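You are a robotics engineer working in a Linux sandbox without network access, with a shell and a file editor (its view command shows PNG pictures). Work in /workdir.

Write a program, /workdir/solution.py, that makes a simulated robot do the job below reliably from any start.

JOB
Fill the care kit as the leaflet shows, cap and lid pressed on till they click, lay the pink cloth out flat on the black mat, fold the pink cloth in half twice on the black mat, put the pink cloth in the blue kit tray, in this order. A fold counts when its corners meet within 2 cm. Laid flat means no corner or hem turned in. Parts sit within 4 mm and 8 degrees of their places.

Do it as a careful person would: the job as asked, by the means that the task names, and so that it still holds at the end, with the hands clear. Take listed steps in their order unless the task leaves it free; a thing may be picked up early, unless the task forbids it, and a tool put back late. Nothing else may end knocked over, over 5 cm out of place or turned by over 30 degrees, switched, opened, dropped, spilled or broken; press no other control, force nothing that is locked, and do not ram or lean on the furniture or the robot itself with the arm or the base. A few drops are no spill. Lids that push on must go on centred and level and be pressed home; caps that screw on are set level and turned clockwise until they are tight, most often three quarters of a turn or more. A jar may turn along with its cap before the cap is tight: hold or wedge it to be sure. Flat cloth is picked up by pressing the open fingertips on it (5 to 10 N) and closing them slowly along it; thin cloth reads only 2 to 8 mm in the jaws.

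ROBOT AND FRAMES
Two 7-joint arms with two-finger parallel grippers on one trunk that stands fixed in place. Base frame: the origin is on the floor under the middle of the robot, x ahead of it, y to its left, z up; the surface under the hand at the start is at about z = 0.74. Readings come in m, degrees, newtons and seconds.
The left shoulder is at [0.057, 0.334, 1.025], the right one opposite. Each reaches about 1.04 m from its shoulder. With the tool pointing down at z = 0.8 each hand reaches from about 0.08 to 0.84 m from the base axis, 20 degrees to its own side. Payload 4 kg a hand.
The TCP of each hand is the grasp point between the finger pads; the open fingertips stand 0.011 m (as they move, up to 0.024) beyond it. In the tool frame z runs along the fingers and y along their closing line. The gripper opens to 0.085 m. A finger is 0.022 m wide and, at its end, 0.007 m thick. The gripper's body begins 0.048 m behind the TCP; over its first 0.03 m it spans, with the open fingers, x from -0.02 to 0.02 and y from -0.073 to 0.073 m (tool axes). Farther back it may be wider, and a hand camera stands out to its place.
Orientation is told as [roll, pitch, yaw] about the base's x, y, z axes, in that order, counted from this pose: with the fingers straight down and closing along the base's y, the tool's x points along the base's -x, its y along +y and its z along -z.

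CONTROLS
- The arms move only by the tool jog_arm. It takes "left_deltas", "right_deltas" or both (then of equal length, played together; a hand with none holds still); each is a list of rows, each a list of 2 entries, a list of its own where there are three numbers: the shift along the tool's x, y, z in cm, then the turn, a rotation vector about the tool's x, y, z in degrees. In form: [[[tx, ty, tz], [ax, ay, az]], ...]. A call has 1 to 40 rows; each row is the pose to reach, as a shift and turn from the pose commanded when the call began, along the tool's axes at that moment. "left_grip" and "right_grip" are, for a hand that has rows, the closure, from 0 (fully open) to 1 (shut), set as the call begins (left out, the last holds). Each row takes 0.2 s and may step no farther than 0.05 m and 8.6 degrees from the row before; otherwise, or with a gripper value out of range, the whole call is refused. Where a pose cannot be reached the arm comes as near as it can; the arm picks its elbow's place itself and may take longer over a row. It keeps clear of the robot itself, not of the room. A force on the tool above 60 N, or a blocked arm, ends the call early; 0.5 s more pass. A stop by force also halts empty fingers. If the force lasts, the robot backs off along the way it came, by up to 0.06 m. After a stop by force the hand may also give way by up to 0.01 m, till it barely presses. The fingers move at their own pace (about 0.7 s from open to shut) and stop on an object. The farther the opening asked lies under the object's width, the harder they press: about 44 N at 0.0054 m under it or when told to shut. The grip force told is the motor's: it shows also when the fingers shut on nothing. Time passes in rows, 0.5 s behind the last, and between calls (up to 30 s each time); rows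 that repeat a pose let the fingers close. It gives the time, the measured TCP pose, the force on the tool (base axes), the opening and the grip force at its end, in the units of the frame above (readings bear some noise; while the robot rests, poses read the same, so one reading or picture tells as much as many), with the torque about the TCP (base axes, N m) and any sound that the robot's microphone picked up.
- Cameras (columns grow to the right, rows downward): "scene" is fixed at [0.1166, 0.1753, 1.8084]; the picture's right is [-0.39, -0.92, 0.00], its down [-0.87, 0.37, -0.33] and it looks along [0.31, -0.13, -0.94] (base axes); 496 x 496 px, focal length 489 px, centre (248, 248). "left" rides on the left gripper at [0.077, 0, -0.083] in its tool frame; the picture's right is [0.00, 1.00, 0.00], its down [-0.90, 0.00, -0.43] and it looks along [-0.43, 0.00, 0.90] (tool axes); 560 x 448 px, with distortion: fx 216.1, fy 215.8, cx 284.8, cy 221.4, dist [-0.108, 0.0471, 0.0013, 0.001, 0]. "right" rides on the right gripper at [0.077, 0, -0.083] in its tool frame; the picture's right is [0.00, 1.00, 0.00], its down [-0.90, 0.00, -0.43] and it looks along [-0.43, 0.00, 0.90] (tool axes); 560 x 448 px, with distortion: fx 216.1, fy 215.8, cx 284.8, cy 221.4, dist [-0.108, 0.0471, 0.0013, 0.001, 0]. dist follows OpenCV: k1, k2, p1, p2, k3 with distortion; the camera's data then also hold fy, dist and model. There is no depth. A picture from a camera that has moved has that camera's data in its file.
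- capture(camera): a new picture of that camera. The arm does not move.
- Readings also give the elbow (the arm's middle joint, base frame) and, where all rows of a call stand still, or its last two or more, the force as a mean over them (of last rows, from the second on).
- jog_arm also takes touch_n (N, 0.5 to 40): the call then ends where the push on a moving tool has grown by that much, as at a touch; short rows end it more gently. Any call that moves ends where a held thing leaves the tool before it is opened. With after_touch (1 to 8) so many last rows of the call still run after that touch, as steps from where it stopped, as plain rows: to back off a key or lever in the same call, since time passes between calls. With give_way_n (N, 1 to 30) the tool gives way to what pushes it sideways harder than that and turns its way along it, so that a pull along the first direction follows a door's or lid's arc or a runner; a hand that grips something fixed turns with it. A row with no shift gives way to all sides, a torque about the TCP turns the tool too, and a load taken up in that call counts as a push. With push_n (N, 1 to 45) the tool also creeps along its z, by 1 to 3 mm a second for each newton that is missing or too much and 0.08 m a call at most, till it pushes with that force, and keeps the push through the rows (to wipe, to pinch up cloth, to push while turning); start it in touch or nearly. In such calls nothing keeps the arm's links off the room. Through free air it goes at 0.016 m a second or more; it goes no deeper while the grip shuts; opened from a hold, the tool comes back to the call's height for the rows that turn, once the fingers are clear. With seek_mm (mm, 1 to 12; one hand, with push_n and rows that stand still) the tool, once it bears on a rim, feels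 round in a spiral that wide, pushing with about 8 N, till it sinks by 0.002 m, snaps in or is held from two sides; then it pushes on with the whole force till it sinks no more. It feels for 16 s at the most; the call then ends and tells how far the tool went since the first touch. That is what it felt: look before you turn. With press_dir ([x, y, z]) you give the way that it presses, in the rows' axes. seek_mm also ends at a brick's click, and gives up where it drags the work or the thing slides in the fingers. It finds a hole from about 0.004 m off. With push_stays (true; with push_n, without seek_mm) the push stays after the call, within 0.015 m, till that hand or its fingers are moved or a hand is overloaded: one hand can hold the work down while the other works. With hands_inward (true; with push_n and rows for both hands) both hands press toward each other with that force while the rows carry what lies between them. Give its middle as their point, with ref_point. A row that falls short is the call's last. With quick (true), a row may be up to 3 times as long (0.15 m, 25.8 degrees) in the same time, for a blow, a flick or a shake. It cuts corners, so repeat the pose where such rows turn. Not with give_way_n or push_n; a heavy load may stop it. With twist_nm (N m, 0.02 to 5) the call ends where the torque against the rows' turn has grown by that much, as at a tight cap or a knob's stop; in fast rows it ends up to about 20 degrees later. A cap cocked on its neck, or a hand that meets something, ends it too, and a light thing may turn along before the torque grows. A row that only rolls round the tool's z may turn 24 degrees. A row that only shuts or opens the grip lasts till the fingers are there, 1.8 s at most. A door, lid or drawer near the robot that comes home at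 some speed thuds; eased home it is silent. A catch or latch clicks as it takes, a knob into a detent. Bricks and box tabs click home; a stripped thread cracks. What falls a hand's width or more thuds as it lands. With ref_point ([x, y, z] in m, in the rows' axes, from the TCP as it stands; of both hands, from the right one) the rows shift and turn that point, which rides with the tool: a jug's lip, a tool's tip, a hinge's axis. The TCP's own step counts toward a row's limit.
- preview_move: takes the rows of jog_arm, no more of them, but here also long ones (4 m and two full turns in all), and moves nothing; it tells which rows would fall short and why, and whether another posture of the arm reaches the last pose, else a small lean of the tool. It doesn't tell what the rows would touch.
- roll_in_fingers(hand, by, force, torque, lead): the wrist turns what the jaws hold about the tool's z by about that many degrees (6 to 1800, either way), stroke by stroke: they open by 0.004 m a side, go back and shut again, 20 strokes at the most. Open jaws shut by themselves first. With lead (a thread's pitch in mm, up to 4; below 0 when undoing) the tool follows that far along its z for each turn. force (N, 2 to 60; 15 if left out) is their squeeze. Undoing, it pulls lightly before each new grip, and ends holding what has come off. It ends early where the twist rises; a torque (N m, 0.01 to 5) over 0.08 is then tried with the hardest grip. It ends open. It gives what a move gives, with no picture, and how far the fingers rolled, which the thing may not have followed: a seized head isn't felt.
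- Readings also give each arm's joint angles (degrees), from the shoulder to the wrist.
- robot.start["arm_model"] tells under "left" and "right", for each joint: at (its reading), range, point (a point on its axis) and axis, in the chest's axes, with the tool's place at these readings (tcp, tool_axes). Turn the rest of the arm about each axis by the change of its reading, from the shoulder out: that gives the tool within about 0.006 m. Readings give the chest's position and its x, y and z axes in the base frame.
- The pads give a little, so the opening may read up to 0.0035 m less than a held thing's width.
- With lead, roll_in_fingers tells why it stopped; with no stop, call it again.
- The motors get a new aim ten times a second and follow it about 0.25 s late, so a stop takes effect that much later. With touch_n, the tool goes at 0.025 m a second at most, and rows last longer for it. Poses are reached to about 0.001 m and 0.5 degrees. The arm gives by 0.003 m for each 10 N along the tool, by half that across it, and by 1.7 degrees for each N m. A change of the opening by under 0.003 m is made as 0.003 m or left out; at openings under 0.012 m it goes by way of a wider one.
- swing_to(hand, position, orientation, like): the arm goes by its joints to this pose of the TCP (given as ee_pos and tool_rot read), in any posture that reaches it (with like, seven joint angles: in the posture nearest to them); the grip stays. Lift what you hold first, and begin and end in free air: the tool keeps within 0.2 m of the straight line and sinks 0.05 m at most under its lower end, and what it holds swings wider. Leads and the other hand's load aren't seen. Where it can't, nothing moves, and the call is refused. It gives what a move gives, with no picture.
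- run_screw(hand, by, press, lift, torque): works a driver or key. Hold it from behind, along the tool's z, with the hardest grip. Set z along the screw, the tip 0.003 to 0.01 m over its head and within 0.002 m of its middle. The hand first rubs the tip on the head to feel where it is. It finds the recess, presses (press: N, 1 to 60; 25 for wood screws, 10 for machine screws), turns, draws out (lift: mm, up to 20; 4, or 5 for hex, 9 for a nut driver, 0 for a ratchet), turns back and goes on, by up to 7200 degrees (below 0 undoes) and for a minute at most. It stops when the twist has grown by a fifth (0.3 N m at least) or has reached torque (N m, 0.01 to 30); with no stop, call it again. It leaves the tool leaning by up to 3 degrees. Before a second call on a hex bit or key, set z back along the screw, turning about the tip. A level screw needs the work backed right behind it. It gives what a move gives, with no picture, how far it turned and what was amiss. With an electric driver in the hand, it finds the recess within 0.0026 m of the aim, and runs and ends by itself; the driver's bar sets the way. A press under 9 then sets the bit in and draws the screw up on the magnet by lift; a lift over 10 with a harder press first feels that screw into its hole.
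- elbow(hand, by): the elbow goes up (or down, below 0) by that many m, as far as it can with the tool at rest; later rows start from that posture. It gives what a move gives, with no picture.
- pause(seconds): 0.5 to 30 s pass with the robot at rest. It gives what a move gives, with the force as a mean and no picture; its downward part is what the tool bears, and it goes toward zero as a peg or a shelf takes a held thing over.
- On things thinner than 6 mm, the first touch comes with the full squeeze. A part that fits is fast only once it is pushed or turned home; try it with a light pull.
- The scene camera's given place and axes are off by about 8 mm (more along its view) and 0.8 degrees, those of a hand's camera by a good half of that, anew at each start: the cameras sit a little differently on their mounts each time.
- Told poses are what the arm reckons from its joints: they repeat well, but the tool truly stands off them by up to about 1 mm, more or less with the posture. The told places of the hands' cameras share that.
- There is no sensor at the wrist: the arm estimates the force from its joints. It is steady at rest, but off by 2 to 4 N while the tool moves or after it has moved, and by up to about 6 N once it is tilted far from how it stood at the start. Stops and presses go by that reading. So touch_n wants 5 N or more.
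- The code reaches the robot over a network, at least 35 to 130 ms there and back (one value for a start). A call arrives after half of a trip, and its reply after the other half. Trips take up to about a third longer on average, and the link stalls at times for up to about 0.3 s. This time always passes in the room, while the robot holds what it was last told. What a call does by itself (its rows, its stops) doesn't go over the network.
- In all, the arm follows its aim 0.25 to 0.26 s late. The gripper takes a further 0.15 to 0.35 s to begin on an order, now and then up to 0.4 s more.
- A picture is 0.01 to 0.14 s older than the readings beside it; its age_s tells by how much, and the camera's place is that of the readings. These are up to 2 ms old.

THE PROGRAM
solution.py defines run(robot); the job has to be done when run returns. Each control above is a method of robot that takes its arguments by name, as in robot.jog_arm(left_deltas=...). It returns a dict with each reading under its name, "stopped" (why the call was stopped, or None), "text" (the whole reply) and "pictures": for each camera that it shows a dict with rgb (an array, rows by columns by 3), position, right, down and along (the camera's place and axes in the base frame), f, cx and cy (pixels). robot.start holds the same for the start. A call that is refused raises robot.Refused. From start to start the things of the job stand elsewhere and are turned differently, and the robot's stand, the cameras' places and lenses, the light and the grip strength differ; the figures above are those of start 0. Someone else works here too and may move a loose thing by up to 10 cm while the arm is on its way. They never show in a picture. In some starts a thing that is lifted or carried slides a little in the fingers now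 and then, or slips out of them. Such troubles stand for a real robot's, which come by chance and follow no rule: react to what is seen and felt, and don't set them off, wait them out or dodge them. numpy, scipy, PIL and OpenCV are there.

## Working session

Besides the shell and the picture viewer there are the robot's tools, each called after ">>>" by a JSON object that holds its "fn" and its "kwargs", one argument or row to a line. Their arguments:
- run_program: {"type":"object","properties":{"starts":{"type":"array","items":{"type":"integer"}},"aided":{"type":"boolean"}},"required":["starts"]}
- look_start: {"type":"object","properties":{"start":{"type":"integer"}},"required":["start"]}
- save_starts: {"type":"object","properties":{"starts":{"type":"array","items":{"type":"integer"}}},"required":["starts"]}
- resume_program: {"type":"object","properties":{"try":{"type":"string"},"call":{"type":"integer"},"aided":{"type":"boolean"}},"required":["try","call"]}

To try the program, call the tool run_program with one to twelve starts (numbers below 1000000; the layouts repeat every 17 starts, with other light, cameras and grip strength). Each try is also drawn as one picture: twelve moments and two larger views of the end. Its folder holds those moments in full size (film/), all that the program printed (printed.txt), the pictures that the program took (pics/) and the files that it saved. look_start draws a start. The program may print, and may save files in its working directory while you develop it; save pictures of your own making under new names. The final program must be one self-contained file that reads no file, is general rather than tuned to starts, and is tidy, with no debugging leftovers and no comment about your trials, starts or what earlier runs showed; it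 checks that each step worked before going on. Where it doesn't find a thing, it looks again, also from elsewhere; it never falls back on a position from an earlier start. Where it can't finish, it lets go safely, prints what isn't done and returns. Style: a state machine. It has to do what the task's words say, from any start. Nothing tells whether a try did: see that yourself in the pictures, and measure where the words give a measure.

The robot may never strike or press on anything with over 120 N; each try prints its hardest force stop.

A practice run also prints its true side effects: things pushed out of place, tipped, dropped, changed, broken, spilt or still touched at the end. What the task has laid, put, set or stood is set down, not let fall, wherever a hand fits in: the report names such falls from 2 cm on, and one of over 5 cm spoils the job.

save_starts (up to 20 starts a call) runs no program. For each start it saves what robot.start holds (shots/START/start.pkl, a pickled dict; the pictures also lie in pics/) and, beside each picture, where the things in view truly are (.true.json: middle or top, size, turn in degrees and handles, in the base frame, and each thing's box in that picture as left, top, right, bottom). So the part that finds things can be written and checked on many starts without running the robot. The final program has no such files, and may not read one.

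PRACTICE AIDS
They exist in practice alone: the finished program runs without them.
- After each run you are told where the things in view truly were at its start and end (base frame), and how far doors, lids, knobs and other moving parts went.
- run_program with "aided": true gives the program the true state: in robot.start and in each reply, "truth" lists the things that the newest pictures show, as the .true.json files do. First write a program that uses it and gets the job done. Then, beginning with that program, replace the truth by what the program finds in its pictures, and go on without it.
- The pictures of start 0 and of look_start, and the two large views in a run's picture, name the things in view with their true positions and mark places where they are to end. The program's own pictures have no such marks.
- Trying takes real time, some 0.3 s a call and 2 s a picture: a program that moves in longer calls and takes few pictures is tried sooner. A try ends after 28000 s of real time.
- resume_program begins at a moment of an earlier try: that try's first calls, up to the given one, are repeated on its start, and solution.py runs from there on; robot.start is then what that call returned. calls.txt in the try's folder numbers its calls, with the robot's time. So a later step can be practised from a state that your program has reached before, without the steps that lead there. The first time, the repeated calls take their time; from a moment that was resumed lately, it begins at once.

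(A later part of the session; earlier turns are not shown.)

```bash
cd /workdir; cat src/60_clothjob.py src/90_run.py; cat dev/spy.py dev/nokit.py dev/mk.sh
```

```text
NARROW = 0.035  # the opening that pinches one layer at its hem


@dataclass(frozen=True, eq=False)
class Hold:
    """A pinch: the open hand's pose on the cloth, and the way from its outer finger to its inner one."""
    pose: Pose
    inward: np.ndarray
    opening: float
    turn: float = 0.0  # what the hand has to turn by afterwards
    cost: float = 0.0


class ClothJob(Machine):
    """Lays the cloth flat, folds it twice and puts it in the tray. The left hand looks and does the single-handed work."""

    def __init__(self, hands, tray, standing):
        super().__init__(hands)
        self.tray, self.standing = tray, standing
        self.mat = self.room = self.shape = None
        self.history = []  # (what was done, where) since the cloth last changed much

    # ---- finding the mat and the cloth

    def begin(self):
        self.hands.move(right=[self.hands.pose['right'].at_least(OVER_PARTS + 0.05), REST['right']])
        return self.calibrate

    def find_mat(self):
        for spot in ((0.48, 0.2), (0.4, 0.05), (0.55, 0.35), (0.6, 0.1)):
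            view = self.look_from('left', lookout('left', spot, 0.48, pitch=10))
            rough = spot_mat(view)
            if rough:
                self.mat, _, share = align(MAT_OUTLINE, rough, [view])
                if share > 0.3:
                    return view
        raise GiveUp('the mat is nowhere to be seen')

    def calibrate(self):
        """Finds how the left camera sits on its hand, and what stands behind the mat."""
        self.count('calibrate', 3)
        views = [self.find_mat()]
        ahead = azimuth('left', self.mat.origin)
        for x, y, height, heading, pitch in ((0, 0, 0.26, ahead + 90, 0), (-0.03, 0, 0.26, ahead - 90, 0),
                                             (0, 0, 0.42, 0, 8), (0.08, -0.1, 0.42, 0, 25), (0.12, 0.15, 0.42, 0, 28)):
            views.append(self.look_from('left', lookout('left', self.mat.world([x, y, 0]), height, heading, pitch)))
        self.mat, mount, share = align(MAT_OUTLINE, self.mat, views, self.hands.mounts['left'])
        if share < 0.6:
            return self.calibrate
        self.hands.mounts['left'] = mount
        self.room = Room(self.mat, views, self.tray, self.standing)
        return self.inspect

    def look_at_cloth(self):
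        """Looks at the mat, and from elsewhere if the cloth is not all in view there."""
        spots = [self.mat.world([x, y, 0]) for x, y in ((0, 0), (0.3, 0.1), (0, -0.3), (0.1, 0.3), (-0.15, 0))]
        best = None
        for spot in spots:
            beyond = max(0, spot[0] - self.mat.origin[0] - 0.14)
            view = self.look_from('left', lookout('left', spot - [beyond, 0, 0], 0.42, pitch=8 + 120 * beyond))
            shape, whole = cloth_shape(view, spot, self.room)
            if shape and (whole or best is None or shape.area > best.area):
                best = shape
            if whole:
                break
        if best is None:
            raise GiveUp('the cloth is nowhere to be seen')
        self.shape = best
        return best

    # ---- what the hands can do with cloth

    def come_down(self, hand, pose, opening):
        """Brings the hand over the cloth and down to just above pose."""
        now, back = self.hands.pose[hand], -pose.axes[:, 2]
        above = pose.shifted(back * 0.05 + UP * 0.02)
        high = reaching(hand, np.zeros(3), above.at_least(OVER_PARTS + 0.04).point, pose.heading, pose.pitch)
        way = [high] if now.point[2] > OVER_PARTS else [now.at_least(TABLE + 0.06)]
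        self.hands.move(**{hand: way + [above, pose.shifted(UP * 0.012)]}, opening=opening)
        self.hands.move(**{hand: pose.shifted(UP * 0.002)}, step=0.005)

    def slide(self, way):
        """Draws the cloth's top layer along with the shut left fingertips, through the given poses."""
        self.come_down('left', way[0], 0.0)
        self.hands.press('left', 4, 2)
        sunk = self.hands.pose['left'].point - way[0].point
        path = self.hands.paths({'left': [pose.shifted(sunk) for pose in way[1:]]}, 0.01)['left']
        self.hands.press('left', 4, path)
        self.hands.move(left=self.hands.pose['left'].shifted(UP * 0.04))

    def sliding_way(self, start, end):
        """Poses that take the left fingertips from start to end, or None."""
        points = np.linspace(start, end, 2 + int(norm(end - start) / 0.1))
        ahead, ways = azimuth('left', points.mean(0)), []
        for turn in (0, 45, -45, 90, -90):
            way = [self.room.touching('left', point, ahead + turn) for point in points]
            if all(way):
                ways.append((max(norm(pose.angles[1:]) for pose in way) + abs(turn) / 5, way))
                if ways[-1][0] < 20:
                    break
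        return min(ways, key=lambda option: option[0])[1] if ways else None

    def pinch(self, hand, hold):
        """Presses the open fingertips down and closes them slowly, the inner one staying in its place."""
        self.come_down(hand, hold.pose, hold.opening)
        self.hands.press(hand, 7, 3)
        start = self.hands.pose[hand]
        for opening in np.arange(hold.opening - 0.006, 0.011, -0.006):
            pose = start.shifted(hold.inward * (hold.opening - opening) * SHIFT)
            self.hands.press(hand, 7, [replace(pose, point=at(pose.point, self.hands.pose[hand].point[2]))], opening)
        self.hands.press(hand, 7, 5, 0.0)
        self.hands.move(**{hand: self.hands.pose[hand].shifted(UP * 0.006)}, step=0.01)
        return self.holds(hand)

    def holds(self, *hands):
        return all(self.hands.opening(hand) > 0.0006 for hand in hands)

    def let_go(self, *hands):
        """Opens the hands a little and takes them off the cloth; the right one goes to rest."""
        self.hands.play({hand: [self.hands.pose[hand]] * 3 for hand in hands}, 0.03)
        self.hands.move(**{hand: self.hands.pose[hand].shifted(UP * 0.05) for hand in hands}, step=0.02)
        if 'right' in hands:
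            now = self.hands.pose['right']
            high = reaching('right', np.zeros(3), now.at_least(OVER_PARTS + 0.08).point - [0.03, 0, 0], now.heading)
            self.hands.move(right=[high, REST['right']])

    def corner_hold(self, hand, tip, hem, side, goal):
        """The best pinch at a corner, whose hem must then be turned to point toward goal."""
        turn = wrap(goal - bearing(hem))
        normal = unit(side - (side @ hem) * hem)
        options = []
        for inward, spot, extra in ((normal, tip.point + 0.014 * hem + (NARROW / 2 - 0.005) * normal, 0.0),
                                    (hem, tip.point + 0.014 * normal + (NARROW / 2 - 0.005) * hem, ALONG_COST)):
            for flip, slack in itertools.product((90, -90), (0, 15, -15)):
                ahead = azimuth(hand, spot)
                heading = ahead + wrap(bearing(inward) + flip + slack - ahead)
                pose = self.room.touching(hand, spot, heading, NARROW, level=True, most=45)
                ends = [azimuth(hand, self.mat.world([x, -0.13 * goal / 90, 0])) for x in (-0.2, 0.12)]
                if pose and max(abs(heading + turn - end) for end in ends) < 135:
                    cost = extra + abs(slack) / 15 + (pose.pitch / 30) ** 2 + abs(heading - ahead) / 200
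                    options.append(Hold(pose, spin(slack) @ inward, NARROW, turn, cost))
        return min(options, key=lambda hold: hold.cost, default=None)

    def pair_holds(self, first, second):
        """Holds for both hands at two tips that follow each other counterclockwise, or None."""
        ends = [(first, first.ahead, first.behind), (second, second.behind, second.ahead)]
        left, right = ends if first.point[1] > second.point[1] else ends[::-1]
        holds = {'left': self.corner_hold('left', *left, -90), 'right': self.corner_hold('right', *right, 90)}
        if not all(holds.values()):
            return None
        body = np.vstack(hand_pieces(NARROW))[::3]
        one, other = (hold.pose.point + body @ hold.pose.axes.T for hold in holds.values())
        return holds if norm(one[:, None] - other).min() > 0.07 else None

    def pair_pose(self, headings, middle, gap, angle=90.0):
        """Both hands' poses with their fingertips gap apart round middle, the left one toward angle."""
        return {hand: reaching(hand, [0, 0, tip_length(0)], middle + side * gap / 2 * towards(angle), headings[hand])
                for hand, side in (('left', 1), ('right', -1))}

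    def carry(self, stations, step):
        self.hands.move(**{hand: [station[hand] for station in stations] for hand in stations[0]}, step=step)

    # ---- laying it flat

    def inspect(self):
        """Decides what the cloth needs next."""
        self.count('spread', 7)
        shape = self.look_at_cloth()
        if shape.area > 0.075:
            return self.touch_up
        return self.spread

    def tried(self, what, point):
        """How often this was done near point lately."""
        return sum(done == what and norm(where - point) < 0.03 for done, where in self.history[-8:])

    def spread(self):
        """Lays the cloth down by two neighbouring corners, or draws a corner out if no two are at hand."""
        shape, pairs = self.shape, []
        for first, second in itertools.permutations([tip for tip in shape.tips if tip.angle < 130], 2):
            span = second.point - first.point
            if 0.18 < norm(span) < 0.32 and shape.share_beyond(first.point, second.point) < 0.3:
                cost = (min(first.flaw, 5) + min(second.flaw, 5) + 12 * shape.share_beyond(first.point, second.point)
                        + 3 * ramp(norm(span), 0.28, 0.18) + 2 * abs(unit(span)[0]) ** 2
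                        + 2 * self.tried('pinch', first.point) + 2 * self.tried('pinch', second.point))
                pairs.append((cost, first, second))
        drawn = sum(1 for _ in itertools.takewhile(lambda entry: entry[0] == 'draw', self.history[::-1]))
        plans = [(cost + sum(hold.cost for hold in holds.values()) / 2, first, second, holds)
                 for cost, first, second in sorted(pairs, key=lambda pair: pair[0])[:5]
                 for holds in [self.pair_holds(first, second)] if holds]
        cost, first, second, holds = min(plans, key=lambda plan: plan[0], default=(math.inf, None, None, None))
        if cost > 5 + 2 * drawn + 4 * (shape.area > 0.06) or self.room.margin(shape.middle) < 0.03:
            return self.draw_out
        self.history += [('pinch', first.point), ('pinch', second.point)]
        self.lay(holds)
        return self.inspect

    def draw_out(self):
        """Draws the most corner-like tip over the mat, so that the cloth trails out behind it."""
        shape, options = self.shape, []
        ends = self.mat.world(grid(0.18, 0.02))
        ends = ends[(ends[:, 0] < self.mat.origin[0] + 0.15) & (self.room.margin(ends) > 0.025)]
        for tip in shape.tips:
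            start = tip.point + 0.016 * unit(tip.ahead + tip.behind)
            way, length = unit(ends - start + 1e-9), norm(ends - start)
            outward = unit(unit(tip.point - shape.middle) - 0.5 * unit(tip.ahead + tip.behind))
            middles = shape.middle + way * np.maximum(length - 0.06, 0)[:, None]
            cost = (min(tip.flaw, 5) + 5 * (1 - way @ outward) + 4 * ramp(length, 0.14, 0.0)
                    + 25 * norm(middles - self.mat.world([-0.01, -0.02, 0])) + 3 * self.tried('draw', tip.point))
            options.append((cost.min(), start, ends[cost.argmin()], tip))
        for _, start, end, tip in sorted(options, key=lambda option: option[0]):
            way = self.sliding_way(start, end)
            if way:
                self.history += [('draw', end + tip.point - start)]
                self.slide(way)
                return self.inspect
        raise GiveUp('the cloth is out of reach')

    def lay(self, holds):
        """Lifts the cloth by both holds, pulls its hem taut and lays it down away from the robot."""
        for hand in holds:
            if not self.pinch(hand, holds[hand]):
                return self.let_go(*({'left', hand}))
        left, right = (self.hands.pose[hand].tip for hand in ('left', 'right'))
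        gap, top = norm(left - right), self.mat.world([-0.21, -0.01, 0.33])
        stations = []
        for share, rise in ((0, 0.12), (0.25, 0.45), (0.5, 0.7), (0.75, 0.9), (1, 1)):
            headings = {hand: hold.pose.heading + share * hold.turn for hand, hold in holds.items()}
            middle = at((left + right) / 2 * (1 - share) + top * share, TABLE + 0.33 * rise)
            stations.append(self.pair_pose(headings, middle, gap, 90 + (1 - share) * (bearing(left - right) - 90)))
        self.carry(stations, 0.035)
        self.hands.feel('left', self.hands.pose['left'].shifted(towards(90) * (0.31 - gap)), 5)
        gap = norm(self.hands.pose['left'].tip - self.hands.pose['right'].tip) - 0.006
        self.carry([self.pair_pose(headings, self.mat.world([x, -0.01, z]), gap)
                    for x, z in ((-0.21, 0.33), (-0.21, 0.285), (-0.07, 0.14), (0.08, 0.025), (0.115, 0.008))], 0.025)
        self.let_go('left', 'right')

    def touch_up(self):
        return None

    def recover(self):
        self.hands.set_opening(0.04, 'left', 'right')
        for hand in ('left', 'right'):
            self.hands.move(**{hand: self.hands.pose[hand].at_least(OVER_PARTS + 0.05)})
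        self.hands.move(right=REST['right'])
        return self.inspect


SHIFT = 0.5
ALONG_COST = 2.0


def run(robot):
    hands = Hands(robot)
    kit = KitJob(hands)
    try:
        kit.run()
        ClothJob(hands, kit.tray, kit.standing()).run()
    except GiveUp as reason:
        print('Not done:', reason)


# ---- development wrapper
import builtins, time as _time, pickle as _pickle
_log = open('log.txt', 'a', buffering=1)
def print(*a): builtins.print(*a, file=_log)
_NAMES = dict(tin='silver polish tin', blower='red dust blower', mist='blue mist bottle', lid='purple tin lid', cap='orange pump cap', brush='yellow port brush', swab='green swab tube', dropper='brown dropper bottle', tray='blue kit tray', cloth='pink cloth', mat='black mat')
def _r(v, k=1000, n=1): return (np.asarray(v, float) * k).round(n).tolist()
def _i(v): return np.rint(np.asarray(v, float) * 1000).astype(int).tolist()
class Spy:
    def __init__(s, r):
        s.r = r; s.start = r.start; s.Refused = r.Refused; s.n = 0; s.truth = {}; s.t0 = _time.time(); s.take(r.start); s.last = r.start; s.job = None; s.story = []; s.dbg = None
    def take(s, out):
        s.truth.update({t['name']: t for t in out.get('truth', [])})
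    def T(s, n): return s.truth.get(_NAMES[n])
    def C(s): return np.array(s.T('cloth')['own_corners']) if s.T('cloth') else None
    def __getattr__(s, name):
        def call(**kw):
            out = getattr(s.r, name)(**kw); s.n += 1; s.take(out)
            if name != 'capture': s.last = out
            notes = ' '.join(l for l in out['text'].split('\n') if not l.startswith(('left_', 'right_', 'time_s', 'chest', 'left joints', 'right joints', 'truth')))
            if name == 'capture':
                h = kw['camera']; print(f'  #{s.n} capture {h}')
                if h == 'scene': return out
                q = s.job.hands.measured(h); _pickle.dump((out['pictures'][h], (q.point, *q.angles), s.job.hands.opening(h), s.job.hands.mounts.get(h), out.get('truth')), open(f'cap_{s.n:03d}.pkl', 'wb'))
            else:
                hs = [h for h in ('left', 'right') if h + '_deltas' in kw or kw.get('hand') == h]
                opts = {k: (round(float(v), 2) if isinstance(v, float) else v) for k, v in kw.items() if not k.endswith('deltas') and k not in ('press_dir', 'position', 'orientation', 'like')}
                print(f'  #{s.n} t={out["time_s"]}', opts, *[f"{h[0]} {_r(out[h+'_ee_pos'])} {out[h+'_tool_rot']} F={out[h+'_force']} w={out[h+'_gripper_width']*1000:.1f}/{out[h+'_gripper_force']}" for h in hs], notes[:260])
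                if getattr(s.job, 'held', None) and s.T(s.job.held[0]): t = s.T(s.job.held[0]); print('      inhand', s.job.held[0], _r(np.array(t['centre']) - out['right_ee_pos'], n=0), t['tilt'])
                if isinstance(s.job, ClothJob) and s.job.mat and s.T('cloth'): print('      cloth', _i(s.C() - s.job.mat.origin), s.T('cloth').get('lies_open'))
            return out
        return call
def _trace(cls, name, show=None):
    f = getattr(cls, name)
    def g(self, *a, **k):
        if show is None:
            SPY.job = self; print(f'STATE {name} t={SPY.last.get("time_s")} wall={_time.time()-SPY.t0:.0f}')
        out = f(self, *a, **k)
        if show: print('   ', name, show(self, out, *a))
        return out
    g.__name__ = name
    setattr(cls, name, g)
def _tracef(name, show):
    f = globals()[name]
    def g(*a, **k):
        out = f(*a, **k); print('   ', name, show(out, *a)); return out
    globals()[name] = g
def _err(n, p):
    t = SPY.T(n)
    return f'{n} {_r(p)}' + (f' err {_r((np.array(p) - t["centre"])[:2])} z {t["foot_top_z"]} tilt {t["tilt"]}' if t else '')
_PN = {id(p): n for n, p in PARTS.items()}
_HELP = {'empty_pockets', 'standing', 'short_of_goal', 'holds', 'let_go_', 'look_at_cloth'}
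for _c in (KitJob, ClothJob):
    for _n in [n for n, f in vars(_c).items() if hasattr(f, '__code__') and n not in _HELP and f.__code__.co_argcount == 1 and not f.__code__.co_flags & 4]: _trace(_c, _n)
_trace(KitJob, 'measure', lambda s, o, n, *a: None if o is None else _err(n, o))
_trace(KitJob, 'picking_pose', lambda s, o, n: (n, o.angles.round()))
_trace(Part, 'spot', lambda s, o, *a: (_err(_PN[id(s)], o[0]), round(float(o[1]), 2)))
_tracef('align', lambda o, *a: (_r(o[0].origin[:2]), round(o[0].turn, 2), None if o[1] is None else _r(o[1]), round(float(o[2]), 2)))
_tracef('centre_of_rings', lambda o, v, g, *a: (_r(o), 'moved', _r((o - g)[:2])))

def _px(p): return tuple(int(round(x)) for x in ((SPY.dbg[1][1] + .27 - p[1]) * 1000, (SPY.dbg[1][0] + .27 - p[0]) * 1000))
def _save(): cv2.imwrite(SPY.dbg[2], SPY.dbg[0])
def _note(text):
    SPY.story.append(text); print('  NOTE', text)
    if SPY.dbg: SPY.dbg[3] += 1; cv2.putText(SPY.dbg[0], text, (4, 540 - 24 * SPY.dbg[3]), 0, .8, (0, 255, 255), 2, cv2.LINE_AA); _save()
def _drawn(o, view, middle, room, z=TABLE):
    shape, whole = o
    if shape is None or not whole: return None
    cells = at(middle, z) + grid(0.27, 0.001)[::-1]
    im = np.ascontiguousarray(square(np.stack([view.sample(view.rgb[..., k], cells) for k in (2, 1, 0)], -1)).astype(np.uint8))
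    im[square((room.gap(cells) > 0) & (room.gap(cells) < .006))] = (0, 0, 200)
    SPY.dbg = [im, middle, f'dbg_{SPY.n:03d}.png', 0]
    for t in shape.tips:
        c = (0, 255, 0) if t.flaw < 2 else (0, 160, 255)
        cv2.circle(im, _px(t.point), 5, c, 1, cv2.LINE_AA); cv2.putText(im, f'{t.flaw:.1f}', np.add(_px(t.point), (7, -5)).tolist(), 0, .6, c, 1, cv2.LINE_AA)
    C = SPY.C()
    if C is not None:
        for k, c in enumerate(C):
            cv2.drawMarker(im, _px(c), (255, 255, 0), cv2.MARKER_TILTED_CROSS, 7); cv2.putText(im, f'c{k}' + (f':{(c[2]-TABLE)*1000:.0f}' if c[2] > TABLE + .0075 else ''), np.add(_px(c), (5, 18)).tolist(), 0, .6, (255, 255, 0), 1, cv2.LINE_AA)
    _note(f'{shape.area / SIDE ** 2:.2f}' + (f'/{SPY.T("cloth").get("lies_open")}' if C is not None else ''))
    return round(shape.area, 4), [(_i(t.point[:2] - room.mat.origin[:2]), round(t.angle), round(float(t.flaw), 1)) for t in shape.tips]
_tracef('cloth_shape', _drawn)
def _slid(s, o, way):
    cv2.arrowedLine(SPY.dbg[0], _px(way[0].tip), _px(way[-1].tip), (0, 0, 255), 2, cv2.LINE_AA, tipLength=.1); _save(); SPY.story.append('S')
    return [(_i(q.tip - s.mat.origin), q.angles.round().tolist()) for q in way]
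_trace(ClothJob, 'slide', _slid)
def _pinched(s, o, h, hold):
    p = hold.pose.point + hold.pose.axes[:, 2] * tip_length(hold.opening); y = hold.pose.axes[:, 1] * hold.opening / 2
    cv2.line(SPY.dbg[0], _px(p - y), _px(p + y), (255, 0, 0) if o else (0, 0, 255), 3, cv2.LINE_AA); _save(); SPY.story.append('P' if o else 'miss')
    return h, o, hold.pose.angles.round().tolist(), round(hold.turn), s.hands.opening(h)
_trace(ClothJob, 'pinch', _pinched)
_run = run
def run(robot):
    global SPY
    SPY = Spy(robot)
    try: _run(SPY)
    finally: print('STORY', ' '.join(SPY.story))
    builtins.print(SPY.job.tries)


def _run(robot):
    hands = Hands(robot); kit = SPY.job = KitJob(hands)
    for hand in ('left', 'right'): hands.swing(hand, REST[hand])
    kit.tray = Place(at(SPY.T('tray')['centre'], TABLE))
    for n in KIT_ORDER: kit.seated[n] = kit.tray.local(kit.seat_of(n))
    try: ClothJob(hands, kit.tray, kit.standing()).run()
    except GiveUp as reason: print('Not done:', reason)
#!/bin/bash
# mk.sh [extra dev files]: build solution.py with the development wrapper
cd /workdir; cat src/*.py dev/spy.py "$@" > solution.py; python3 -m py_compile solution.py
```

```bash
cd /workdir; cat src/30_kitsee.py src/50_job.py; cat dev/off.py dev/mo.py; ls runs | tail -20
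```

```text
# ---------------------------------------------------------------------------- the kit

TRAY_FLOOR = TABLE + 0.004
BLOCK_TOP = TABLE + 0.020
TRAY_RIM = TABLE + 0.024
TRAY_HALF = np.array([0.1475, 0.1])
COMPARTMENT = np.array([0.0475, 0.0, 0.0])  # its middle, in the tray's frame
POCKETS = {  # x and y in the tray's frame, radius
    'tin': (-0.0783, -0.0637, 0.0225), 'blower': (-0.0783, 0.0001, 0.0197),
    'mist': (-0.0743, 0.0678, 0.0155), 'brush': (-0.1262, -0.0558, 0.0140),
    'swab': (-0.1243, 0.0081, 0.0100), 'dropper': (-0.1202, 0.0678, 0.0124)}
GREY_SHADE = np.array([1.0, 0.0, -0.65])  # high on the grey block, low on all that borders on it


def tray_outline(empty):
    """The grey block's sides and the rims of its empty pockets."""
    points, normals = rectangle((-0.1475, -0.1), (-0.0525, 0.1), BLOCK_TOP - TABLE)
    points, normals = [points], [-normals]
    for x, y, radius in (POCKETS[name] for name in empty):
        points.append([x, y, BLOCK_TOP - TABLE] + radius * ring(36))
        normals.append(ring(36))
    return Outline(np.vstack(points), np.vstack(normals), GREY_SHADE)


def spot_tray(view):
    """A rough place of the tray: a big blue square with the grey block beside it."""
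    blue = spot_rectangle(view, 'tray', TRAY_RIM - 0.004, 0.02)
    if blue is None:
        return None
    middle, _, turn = blue
    places = [Place(at(middle, TABLE) - COMPARTMENT[0] * towards(a), wrap(a)) for a in turn + np.arange(4) * 90]
    block = [-0.1, 0, BLOCK_TOP - TABLE] + grid(0.04, 0.01) * [1, 2, 0]
    return max(places, key=lambda place: view.colour_at(place.world(block), 'grey').mean()
               - view.colour_at(place.world(block), 'dark').mean())


class Part:
    """A round part. profile lists (height, radius, colour up to the next entry), in mm from its foot."""

    SLANTS = 36  # pictures of it are kept for this many slants of the line of sight

    def __init__(self, profile, hold, rim):
        self.hold = hold / 1000  # the fingertips' height over the foot
        self.rim_height, self.rim_radius = np.array(rim) / 1000  # its outline from straight above
        self.heights, self.radii = np.array([entry[:2] for entry in profile]).T / 1000
        self.bands = np.array([COLOURS.index(entry[2]) if entry[2] else -1 for entry in profile])
        self.height, self.radius = self.heights[-1], self.radii.max()
        self.width = 2 * np.interp(self.hold + np.arange(0, 0.03, 0.001), self.heights, self.radii, right=0).max()
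        self.pixels, self.colours, self.weights = (
            np.array(column) for column in zip(*(self.draw(math.pi * k / self.SLANTS) for k in range(self.SLANTS + 1))))

    def draw(self, slant):
        """The part seen from this slant: each pixel's place (sideways, up, toward the eye), colour and weight.
        Weights are positive on the part and negative around it."""
        tall, wide = math.hypot(self.height / 2, self.radius) + 0.007, self.radius + 0.007
        side, up, depth = np.meshgrid(np.arange(-wide, wide, 0.0025), np.arange(-tall, tall, 0.0025),
                                      np.arange(0.06, -0.06, -0.0005))
        z = self.height / 2 + up * math.sin(slant) + depth * math.cos(slant)
        out = np.hypot(side, depth * math.sin(slant) - up * math.cos(slant))
        solid = out < np.interp(z, self.heights, self.radii, left=-1, right=-1)
        z, depth = (np.take_along_axis(a, solid.argmax(-1)[..., None], -1)[..., 0] for a in (z, depth))
        colours = np.where(solid.any(-1), self.bands[np.searchsorted(self.heights, z) - 1], -1)
        gap, nearest = distance_transform_edt(colours < 0, return_indices=True)
        colours, depth = colours[tuple(nearest)], depth[tuple(nearest)]
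        weights = np.zeros(gap.shape)
        for colour in set(self.bands) - {-1}:
            on, around = (colours == colour) & (gap == 0), (colours == colour) & (gap < 2.5) & ~solid.any(-1)
            weights += math.sqrt(on.sum()) * (on / max(on.sum(), 1) - 0.9 * around / max(around.sum(), 1))
        pixels = np.stack([side[..., 0], up[..., 0], depth], -1).reshape(-1, 3)
        return pixels, colours.ravel(), weights.ravel() / max(weights[weights > 0].sum(), 1e-9)

    def likeness(self, views, middles, axis=UP):
        """For each of the middles: do the views show the part's colours there, and not around it?"""
        total, seen = np.zeros(len(middles)), np.zeros(len(middles))
        for view in views:
            sight = unit(view.origin - middles)
            side = unit(np.cross(axis, sight) + 1e-9)
            slant = np.rint(np.arccos(np.clip(sight @ axis, -1, 1)) / math.pi * self.SLANTS).astype(int)
            points = middles[:, None] + self.pixels[slant] @ np.stack([side, np.cross(sight, side), sight], 1)
            weights = self.weights[slant]
            whole = (np.abs(weights) * view.shows(points)).sum(1) > 0.9 * np.abs(weights).sum(1)
            total += whole * (weights * view.colour_at(points, self.colours[slant])).sum(1)
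            seen += whole
        return total / np.maximum(seen, 1)

    def sharpen(self, views, middles, axis=UP):
        """The likeliest of the middles, made more exact, and its likeness."""
        for finer in (grid(0.004, 0.002), grid(0.0014, 0.0007), np.zeros((1, 3))):
            likeness = self.likeness(views, middles, axis)
            middles = middles[likeness.argmax()] + finer
        return middles[0], likeness.max()

    def spot(self, views, feet):
        """Where among the feet the part most likely stands, with bare table round it, and its likeness there."""
        hint, seen = np.zeros(len(feet)), np.zeros(len(feet))
        for view, k in itertools.product(views, np.flatnonzero(self.bands >= 0)):
            band = feet + UP * self.heights[k:k + 2].mean()
            hint += view.colour_at(band, self.bands[k]) * view.shows(band) * (1 if self.bands[k] > DARK else 0.3)
            seen += view.shows(band)
        hint /= np.maximum(seen, 1)
        likely = hint >= hint.max() / 4
        feet, hint = feet[likely], hint[likely]
        round_it = feet[:, None] + ring(12) * (self.radius + 0.006)
        bare = np.max([view.colour_at(round_it, 'table') * view.shows(round_it) for view in views], 0).mean(1)
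        best = (hint * ramp(bare, 0.3, 0.7)).argsort()[-250:]
        middle, likeness = self.sharpen(views, feet[best[bare[best] >= min(0.5, bare[best].max())]] + UP * self.height / 2)
        return middle - UP * self.height / 2, likeness


DARK = COLOURS.index('dark')
PARTS = {
    'blower': Part([(0, 19, 'red'), (20, 19, 'red'), (35, 20.5, 'red'), (52, 16, 'red'), (62, 5, None),
                    (88, 2, None)], hold=24, rim=(38, 20.3)),
    'lid': Part([(0, 22.5, 'purple'), (11, 22.5, None)], hold=1.5, rim=(11, 22.5)),
    'mist': Part([(0, 15, 'blue'), (18, 15, None), (48, 15, 'blue'), (58, 15, 'blue'), (64, 9, 'white'),
                  (74, 9, 'white'), (75, 6.5, 'white'), (89, 6.5, None)], hold=36, rim=(58, 15)),
    'tin': Part([(0, 22, None), (23, 22, None), (24, 20, 'white'), (30, 20, None)], hold=17.5, rim=(30, 20)),
    'brush': Part([(0, 13.5, 'yellow'), (35, 13.5, 'yellow'), (36, 11, 'dark'), (53, 14, 'dark'),
                   (60, 12, None)], hold=20, rim=(54, 14)),
    'swab': Part([(0, 9.5, 'green'), (20, 9.5, None), (44, 9.5, 'green'), (56, 9.5, 'white'),
                  (66, 9.5, None)], hold=36, rim=(66, 9.5)),
    'dropper': Part([(0, 12, 'brown'), (12, 12, None), (34, 12, 'brown'), (40, 12, 'brown'), (46, 7.5, 'dark'),
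                     (56, 7.5, 'dark'), (57, 4.5, 'dark'), (68, 4.5, None)], hold=22, rim=(40, 12)),
    'cap': Part([(0, 11.5, 'brown'), (27, 11, 'orange'), (28, 11, None)], hold=8, rim=(28, 11))}


def centre_of_rings(view, guess, radius):
    """The point near guess round which the view, taken from straight above, shows the crispest rings."""
    offsets = np.arange(radius - 0.004, radius + 0.0025, 0.0004)[:, None, None] * ring(40)
    for steps in (grid(0.004, 0.0008), grid(0.0008, 0.0002), grid(0.0002, 0.00005)):
        centres = guess + steps
        rings = np.stack([view.sample(view.rgb[..., k], centres[:, None, None] + offsets) for k in range(3)], -1)
        slope = np.diff(np.sqrt(rings + 5), axis=1)
        slope /= np.sqrt(np.sqrt((slope ** 2).sum((1, 3), keepdims=True)) + 0.3)
        guess = centres[(slope.mean(2) ** 2).sum((1, 2)).argmax()]
    return guess


def clearance(points, tray, standing):
    """How far the points stay from the tray and from the standing parts, a list of (part, foot)."""
    local = tray.local(points)
    beside = (np.abs(local[:, :2]) - TRAY_HALF).max(1)
    above = points[:, 2] - np.where(local[:, 0] > -0.056, TRAY_RIM, BLOCK_TOP)
    gaps = [np.maximum(beside, above * 8).min()]
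    for part, foot in standing:
        offset = points - foot
        widest = np.maximum.accumulate(part.radii[::-1])[::-1]
        beside = norm(offset[:, :2]) - np.interp(offset[:, 2], part.heights, widest)
        gaps.append(np.maximum(beside, offset[:, 2] - part.height).min())
    return min(gaps)


def unseen_share(points, tray, views):
    """The share of the points where something unknown may stand: no view has seen the table or the tray
    through them. Toward the table's near edge the views see the floor instead, so those do not count."""
    free = [(view.colour_at(points, 'table') + view.colour_at(points, 'tray') > 0.4) & view.shows(points)
            for view in views]
    return 1 - (np.any(free, 0) | (points[:, 0] < tray.origin[0])).mean()


def holding_pose(part, foot, heading, pitch):
    """The hand's pose when it holds the part that stands at foot."""
    lean = math.radians(abs(pitch))
    tips = foot + UP * (part.hold + 0.011 * math.sin(lean))
    pose = Pose(tips + UP * min(0.012, (part.height - tips[2] + foot[2]) / 2), heading, pitch)
    return pose.holding([0, 0, tip_length(part.width) - (pose.point - tips)[2] / math.cos(lean)], pose.point)


def best_pose(part, foot, pitch, spare, tray, standing, views=()):
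    """(cost, pose): the hold at foot that leaves most room, with the fingers opened by spare."""
    body, ahead = np.vstack(hand_pieces(part.width + spare)), azimuth('right', foot)
    options = [(math.inf, None)]
    for heading in ahead + np.arange(-125, 126, 10):
        pose = holding_pose(part, foot, heading, pitch)
        if reachable('right', pose) and reachable('right', pose.shifted(UP * 0.12)):
            points = pose.point + body @ pose.axes.T
            room = clearance(points, tray, standing)
            cost = 3 * ramp(room, 0.012, 0) + 3000 * max(0.001 - room, 0) + abs(heading - ahead) / 300
            options.append((cost + (10 * unseen_share(points, tray, views) if views else 0), pose))
    return min(options, key=lambda option: option[0])


# ---------------------------------------------------------------------------- the state machines

REST = {'left': Pose(np.array([0.5, 0.35, 1.05]), 0, 20), 'right': Pose(np.array([0.4, -0.4, 1.05]), 20, 20)}
OVER_PARTS = TABLE + 0.11  # nothing of the kit stands this high


def lookout(hand, point, height, heading=0.0, pitch=0.0):
    """The pose that has the hand's camera straight above point."""
    return reaching(hand, CAMERA_ON_TOOL, at(point, TABLE + height), heading, pitch)


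class Machine:
    """Each state is a method that does one step and returns the next state, or None at the end."""

    def __init__(self, hands):
        self.hands = hands
        self.tries = {}

    def run(self):
        state = self.begin
        while state:
            try:
                state = state()
            except Interrupted as reason:
                print('Interrupted:', reason)
                self.count('recover', 12)
                state = self.recover

    def count(self, what, most):
        """Counts a try at something and gives up when there have been too many."""
        self.tries[what] = self.tries.get(what, 0) + 1
        if self.tries[what] > most:
            raise GiveUp(f'too many tries: {what}')
        return self.tries[what]

    def look_from(self, hand, pose):
        now = self.hands.pose[hand]
        self.hands.move(**{hand: [now.at_least(min(pose.point[2], OVER_PARTS + 0.03)), pose]})
        return self.hands.look(hand)


KIT_ORDER = ('tin', 'blower', 'mist', 'lid', 'cap', 'brush', 'swab', 'dropper')  # the leaflet's steps
CLOSURES = {'lid': ('tin', 0.024), 'cap': ('mist', 0.066)}  # what it closes, and how high it sits on that
FINGER_ROOM = 0.016


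class KitJob(Machine):
    """Fills the kit with the right hand."""

    def __init__(self, hands):
        super().__init__(hands)
        self.tray = None
        self.views = []  # the last survey of the loose parts
        self.loose = {}  # name: foot, of the parts on the table
        self.seated = {}  # name: foot in the tray's frame
        self.held = None  # (name, the hand's pose at the part's foot)
        self.goal = None  # the hand's pose when the held part is home

    # ---- finding the kit

    def begin(self):
        for hand in ('left', 'right'):
            self.hands.swing(hand, REST[hand])
        self.hands.set_opening(FULL_OPENING, 'left', 'right')
        return self.calibrate

    def empty_pockets(self):
        return [name for name in POCKETS if name not in self.seated]

    def find_tray(self):
        """Looks over the table from one spot after another till the tray shows."""
        for spot in ((0.52, -0.2), (0.42, -0.05), (0.62, -0.3), (0.45, -0.4)):
            view = self.look_from('right', lookout('right', spot, 0.45, pitch=12))
            rough = spot_tray(view)
            if rough:
                self.tray, _, share = align(tray_outline(self.empty_pockets()), rough, [view])
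                if share > 0.35:
                    return view
        raise GiveUp('the tray is nowhere to be seen')

    def calibrate(self):
        """Finds how the right camera sits on its hand, from views of the pockets from several sides."""
        self.count('calibrate', 3)
        views = [self.find_tray()]
        block = self.tray.world([-0.1, 0, 0])
        ahead = azimuth('right', block)
        for heading, height in ((0, 0.23), (90, 0.23), (0, 0.32), (-90, 0.23)):
            spot = block + 0.02 * towards(ahead + heading)
            views.append(self.look_from('right', lookout('right', spot, height, ahead + heading)))
        self.tray, mount, share = align(tray_outline(POCKETS), self.tray, views, self.hands.mounts['right'])
        if share < 0.75:
            return self.calibrate
        self.hands.mounts['right'] = mount
        return self.survey

    def survey(self):
        """Finds the parts that are still on the table."""
        spots = ((-0.12, -0.1), (0.03, -0.12), (0.16, -0.14), (0.18, -0.33), (0.03, -0.33), (-0.12, -0.33))
        self.views = [self.look_from('right', lookout('right', self.tray.origin + [x, y, 0], 0.36, pitch=16))
                      for x, y in spots]
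        feet = self.tray.origin + [0.08, -0.15, 0] + grid(0.36, 0.004)
        feet = feet[(np.abs(self.tray.local(feet)[:, :2]) > TRAY_HALF + 0.005).any(1)]
        self.loose = {}
        for name, part in PARTS.items():
            if name not in self.seated:
                foot, likeness = part.spot(self.views, feet)
                if likeness > 0.35:
                    self.loose[name] = foot
                    feet = feet[norm(feet - foot) > part.radius + 0.006]
        return self.pick

    # ---- filling the kit

    def seat_of(self, name):
        """Where the part's foot belongs."""
        if name in CLOSURES:
            under, height = CLOSURES[name]
            return self.tray.world(self.seated[under]) + UP * height
        return at(self.tray.world(POCKETS[name]), TRAY_FLOOR)

    def standing(self, *but):
        feet = {**self.loose, **{name: self.tray.world(foot) for name, foot in self.seated.items()}}
        return [(PARTS[name], foot) for name, foot in feet.items() if name not in but]

    def setting_pose(self, name, pitch):
        under = CLOSURES.get(name, (name,))[0]
        return best_pose(PARTS[name], self.seat_of(name), pitch, 0.008, self.tray, self.standing(name, under))

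    def picking_pose(self, name):
        """The hold that leaves most room, both where the part stands and where it goes."""
        best = (math.inf, None)
        for pitch in sorted(range(-36, 37, 4), key=abs):
            if abs(pitch) / 6 < best[0]:
                cost, pose = best_pose(PARTS[name], self.loose[name], pitch, FINGER_ROOM, self.tray,
                                       self.standing(name), self.views)
                if pose:
                    cost += abs(pitch) / 6 + self.setting_pose(name, pitch)[0]
                    best = min(best, (cost, pose), key=lambda option: option[0])
        if best[1] is None:
            raise GiveUp(f'the {name} is out of reach')
        return best[1]

    def look_down_on(self, point, pose, hanging=0.025):
        """A view from straight above point, with the hand turned much as in pose and its load over all parts."""
        above = replace(pose, pitch=np.clip(pose.pitch, -8, 16)).holding(CAMERA_ON_TOOL, point)
        above = above.at_least(OVER_PARTS + hanging)
        if not reachable('right', above):
            heading = azimuth('right', point) if pose.pitch >= 0 else pose.heading
            above = lookout('right', point, 0.25 + hanging, heading)
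        self.hands.move(right=[self.hands.pose['right'].at_least(OVER_PARTS + hanging), above])
        return self.hands.look('right')

    def measure(self, name, foot, pose, views=()):
        """The exact foot of the part if it stands at about the given one, else None."""
        part = PARTS[name]
        view = self.look_down_on(foot, pose)
        foot = at(centre_of_rings(view, foot + UP * part.rim_height, part.rim_radius), foot[2])
        return foot if part.likeness([view, *views], np.array([foot + UP * part.height / 2]))[0] > 0.3 else None

    def pick(self):
        name = next((name for name in KIT_ORDER if name not in self.seated), None)
        if name is None:
            return None
        self.count(name, 5)
        if name not in self.loose:
            return self.survey
        part, pose = PARTS[name], self.picking_pose(name)
        foot = self.measure(name, self.loose[name], pose)
        if foot is None:
            return self.survey
        pose = holding_pose(part, foot, pose.heading, pose.pitch)
        self.hands.move(right=pose.at_least(OVER_PARTS + 0.025), opening=part.width + FINGER_ROOM)
        if self.hands.feel('right', pose, 8):
            raise Interrupted('the fingers met something')
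        self.hands.set_opening(part.width - 0.011, 'right')
        if not -0.009 < self.hands.opening('right') - part.width < 0.003:
            raise Interrupted('the fingers are empty')
        self.held = name, pose.shifted(-foot)
        del self.loose[name]
        return self.carry

    def carry(self):
        name, hold = self.held
        part = PARTS[name]
        pose = self.setting_pose(name, hold.pitch)[1]
        view = self.look_down_on(self.seat_of(name), pose, hold.point[2])
        tray, _, share = align(tray_outline(self.empty_pockets()), self.tray, [view])
        if share < 0.35:
            self.find_tray()
            return self.carry
        self.tray = tray
        seat = self.seat_of(name)
        if name in CLOSURES:
            under = PARTS[CLOSURES[name][0]]
            rim = centre_of_rings(view, at(seat, TRAY_FLOOR + under.rim_height), under.rim_radius)
            entry = TRAY_FLOOR + under.height
        else:
            rim = centre_of_rings(view, at(seat, BLOCK_TOP), POCKETS[name][2])
            entry = BLOCK_TOP
        self.goal = holding_pose(part, at(rim, seat[2]), pose.heading, hold.pitch)
        self.hands.move(right=[self.goal.at_least(OVER_PARTS + hold.point[2]),
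                               self.goal.shifted(UP * (entry - seat[2] + 0.02))])
        return self.press_on if name in CLOSURES else self.insert

    def short_of_goal(self):
        return self.hands.measured('right').point[2] - self.goal.point[2]

    def insert(self):
        self.hands.feel('right', self.goal.shifted(-UP * 0.004))
        if self.short_of_goal() > 0.003:
            self.hands.press('right', 12, 3, seek_mm=4)
        return self.let_go

    def press_on(self):
        self.hands.feel('right', self.goal.shifted(-UP * 0.004))
        for force in (20, 30):
            if not self.hands.heard_click():
                self.hands.press('right', force, 6)
        return self.let_go

    def let_go(self):
        name, _ = self.held
        self.hands.set_opening(PARTS[name].width + 0.008, 'right')
        self.held = None
        self.hands.move(right=self.hands.pose['right'].at_least(OVER_PARTS + 0.035))
        seat = self.seat_of(name)
        foot = self.measure(name, seat, self.hands.pose['right'], [self.hands.look('right')])
        if foot is None or norm(foot - seat) > 0.003:
            return self.survey
        self.seated[name] = self.tray.local(seat)
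        return self.pick

    def recover(self):
        self.held = None
        self.hands.set_opening(min(FULL_OPENING, self.hands.opening('right') + 0.015), 'right')
        return self.survey
import glob, json, pickle, os, sys, time
_src = ''.join(open(f).read() for f in sorted(glob.glob('/workdir/src/*.py')))
exec(compile(_src, '/workdir/v/built.py', 'exec')); open('/workdir/v/built.py', 'w').write(_src)
def load(run, tag):
    f = glob.glob(f'/workdir/runs/{run}/cap_*_{tag}.pkl')
    return pickle.load(open(f[0], 'rb')) if f else (None, None)
def sheet(L, cols, name='/workdir/v/m.png'):
    L = [np.clip(x, 0, 255).astype(np.uint8) for x in L]
    L = [np.dstack([x] * 3) if x.ndim == 2 else x for x in L]
    while len(L) % cols: L.append(np.zeros_like(L[0]))
    cv2.imwrite(name, np.vstack([np.hstack(L[i:i + cols]) for i in range(0, len(L), cols)])[:, :, ::-1])
NAMES = dict(tin='silver polish tin', blower='red dust blower', mist='blue mist bottle', lid='purple tin lid', cap='orange pump cap', brush='yellow port brush', swab='green swab tube', dropper='brown dropper bottle')

def cap(d, n, opening=0.085):
    """(View, truth dict) of capture n of run folder d"""
    c = pickle.load(open(f'/workdir/runs/{d}/cap_{n:03d}.pkl', 'rb'))
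    if len(c) == 4:
        pic, o, m, t = c
        A = np.array([pic['right'], pic['down'], pic['along']]).T @ np.array([[0, 1, 0], [-.9026, 0, -.4305], [-.4305, 0, .9026]])
        r, p, h = Rotation.from_matrix(A * [1, -1, -1]).as_euler('xyz', degrees=True)
        pose = Pose(o, h, -p, r).holding(CAMERA_ON_TOOL, o)
    else:
        pic, q, opening, m, t = c; pose = Pose(*q)
    return View(pic, pose, opening, m), {x['name']: x for x in t or []}
"""montage of saved debug images: mo.py RUNNO glob slice cols scale"""
import sys, glob, os, re, cv2, numpy as np
no, pat, sl, cols, sc = sys.argv[1], sys.argv[2], sys.argv[3], int(sys.argv[4]), float(sys.argv[5])
L = []
for d in sorted([d for n in no.split(',') for d in glob.glob(f'/workdir/runs/{n}*')], key=lambda d: (d.split('/')[-1][:3], int(re.findall(r'\d+', d)[-1]))):
    fs = sorted(glob.glob(d + '/' + pat))
    fs = eval(f'fs[{sl}]') if fs else []
    for f in ([fs] if isinstance(fs, str) else fs):
        im = cv2.imread(f)
        im = cv2.resize(im, None, fx=sc, fy=sc, interpolation=cv2.INTER_AREA if sc < 1 else cv2.INTER_CUBIC)
        cv2.putText(im, d.split('_', 1)[-1].replace('start', 's') + ' ' + os.path.basename(f)[:-4], (4, 14), 0, 0.5, (0, 255, 255), 1, cv2.LINE_AA)
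        L.append(im)
H = max(i.shape[0] for i in L); W = max(i.shape[1] for i in L)
L = [np.pad(i, ((0, H - i.shape[0]), (0, W - i.shape[1]), (0, 0))) for i in L]
while len(L) % cols: L.append(np.zeros_like(L[0]))
cv2.imwrite('/workdir/v/m.png', np.vstack([np.hstack(L[i:i + cols]) for i in range(0, len(L), cols)]))
030_start0
030_start1
030_start12
030_start13
030_start2
030_start3
030_start4
030_start5
030_start6
030_start9
031_start0
032_start10
032_start11
032_start12
032_start3
032_start4
032_start5
032_start6
032_start9
033_start4
```

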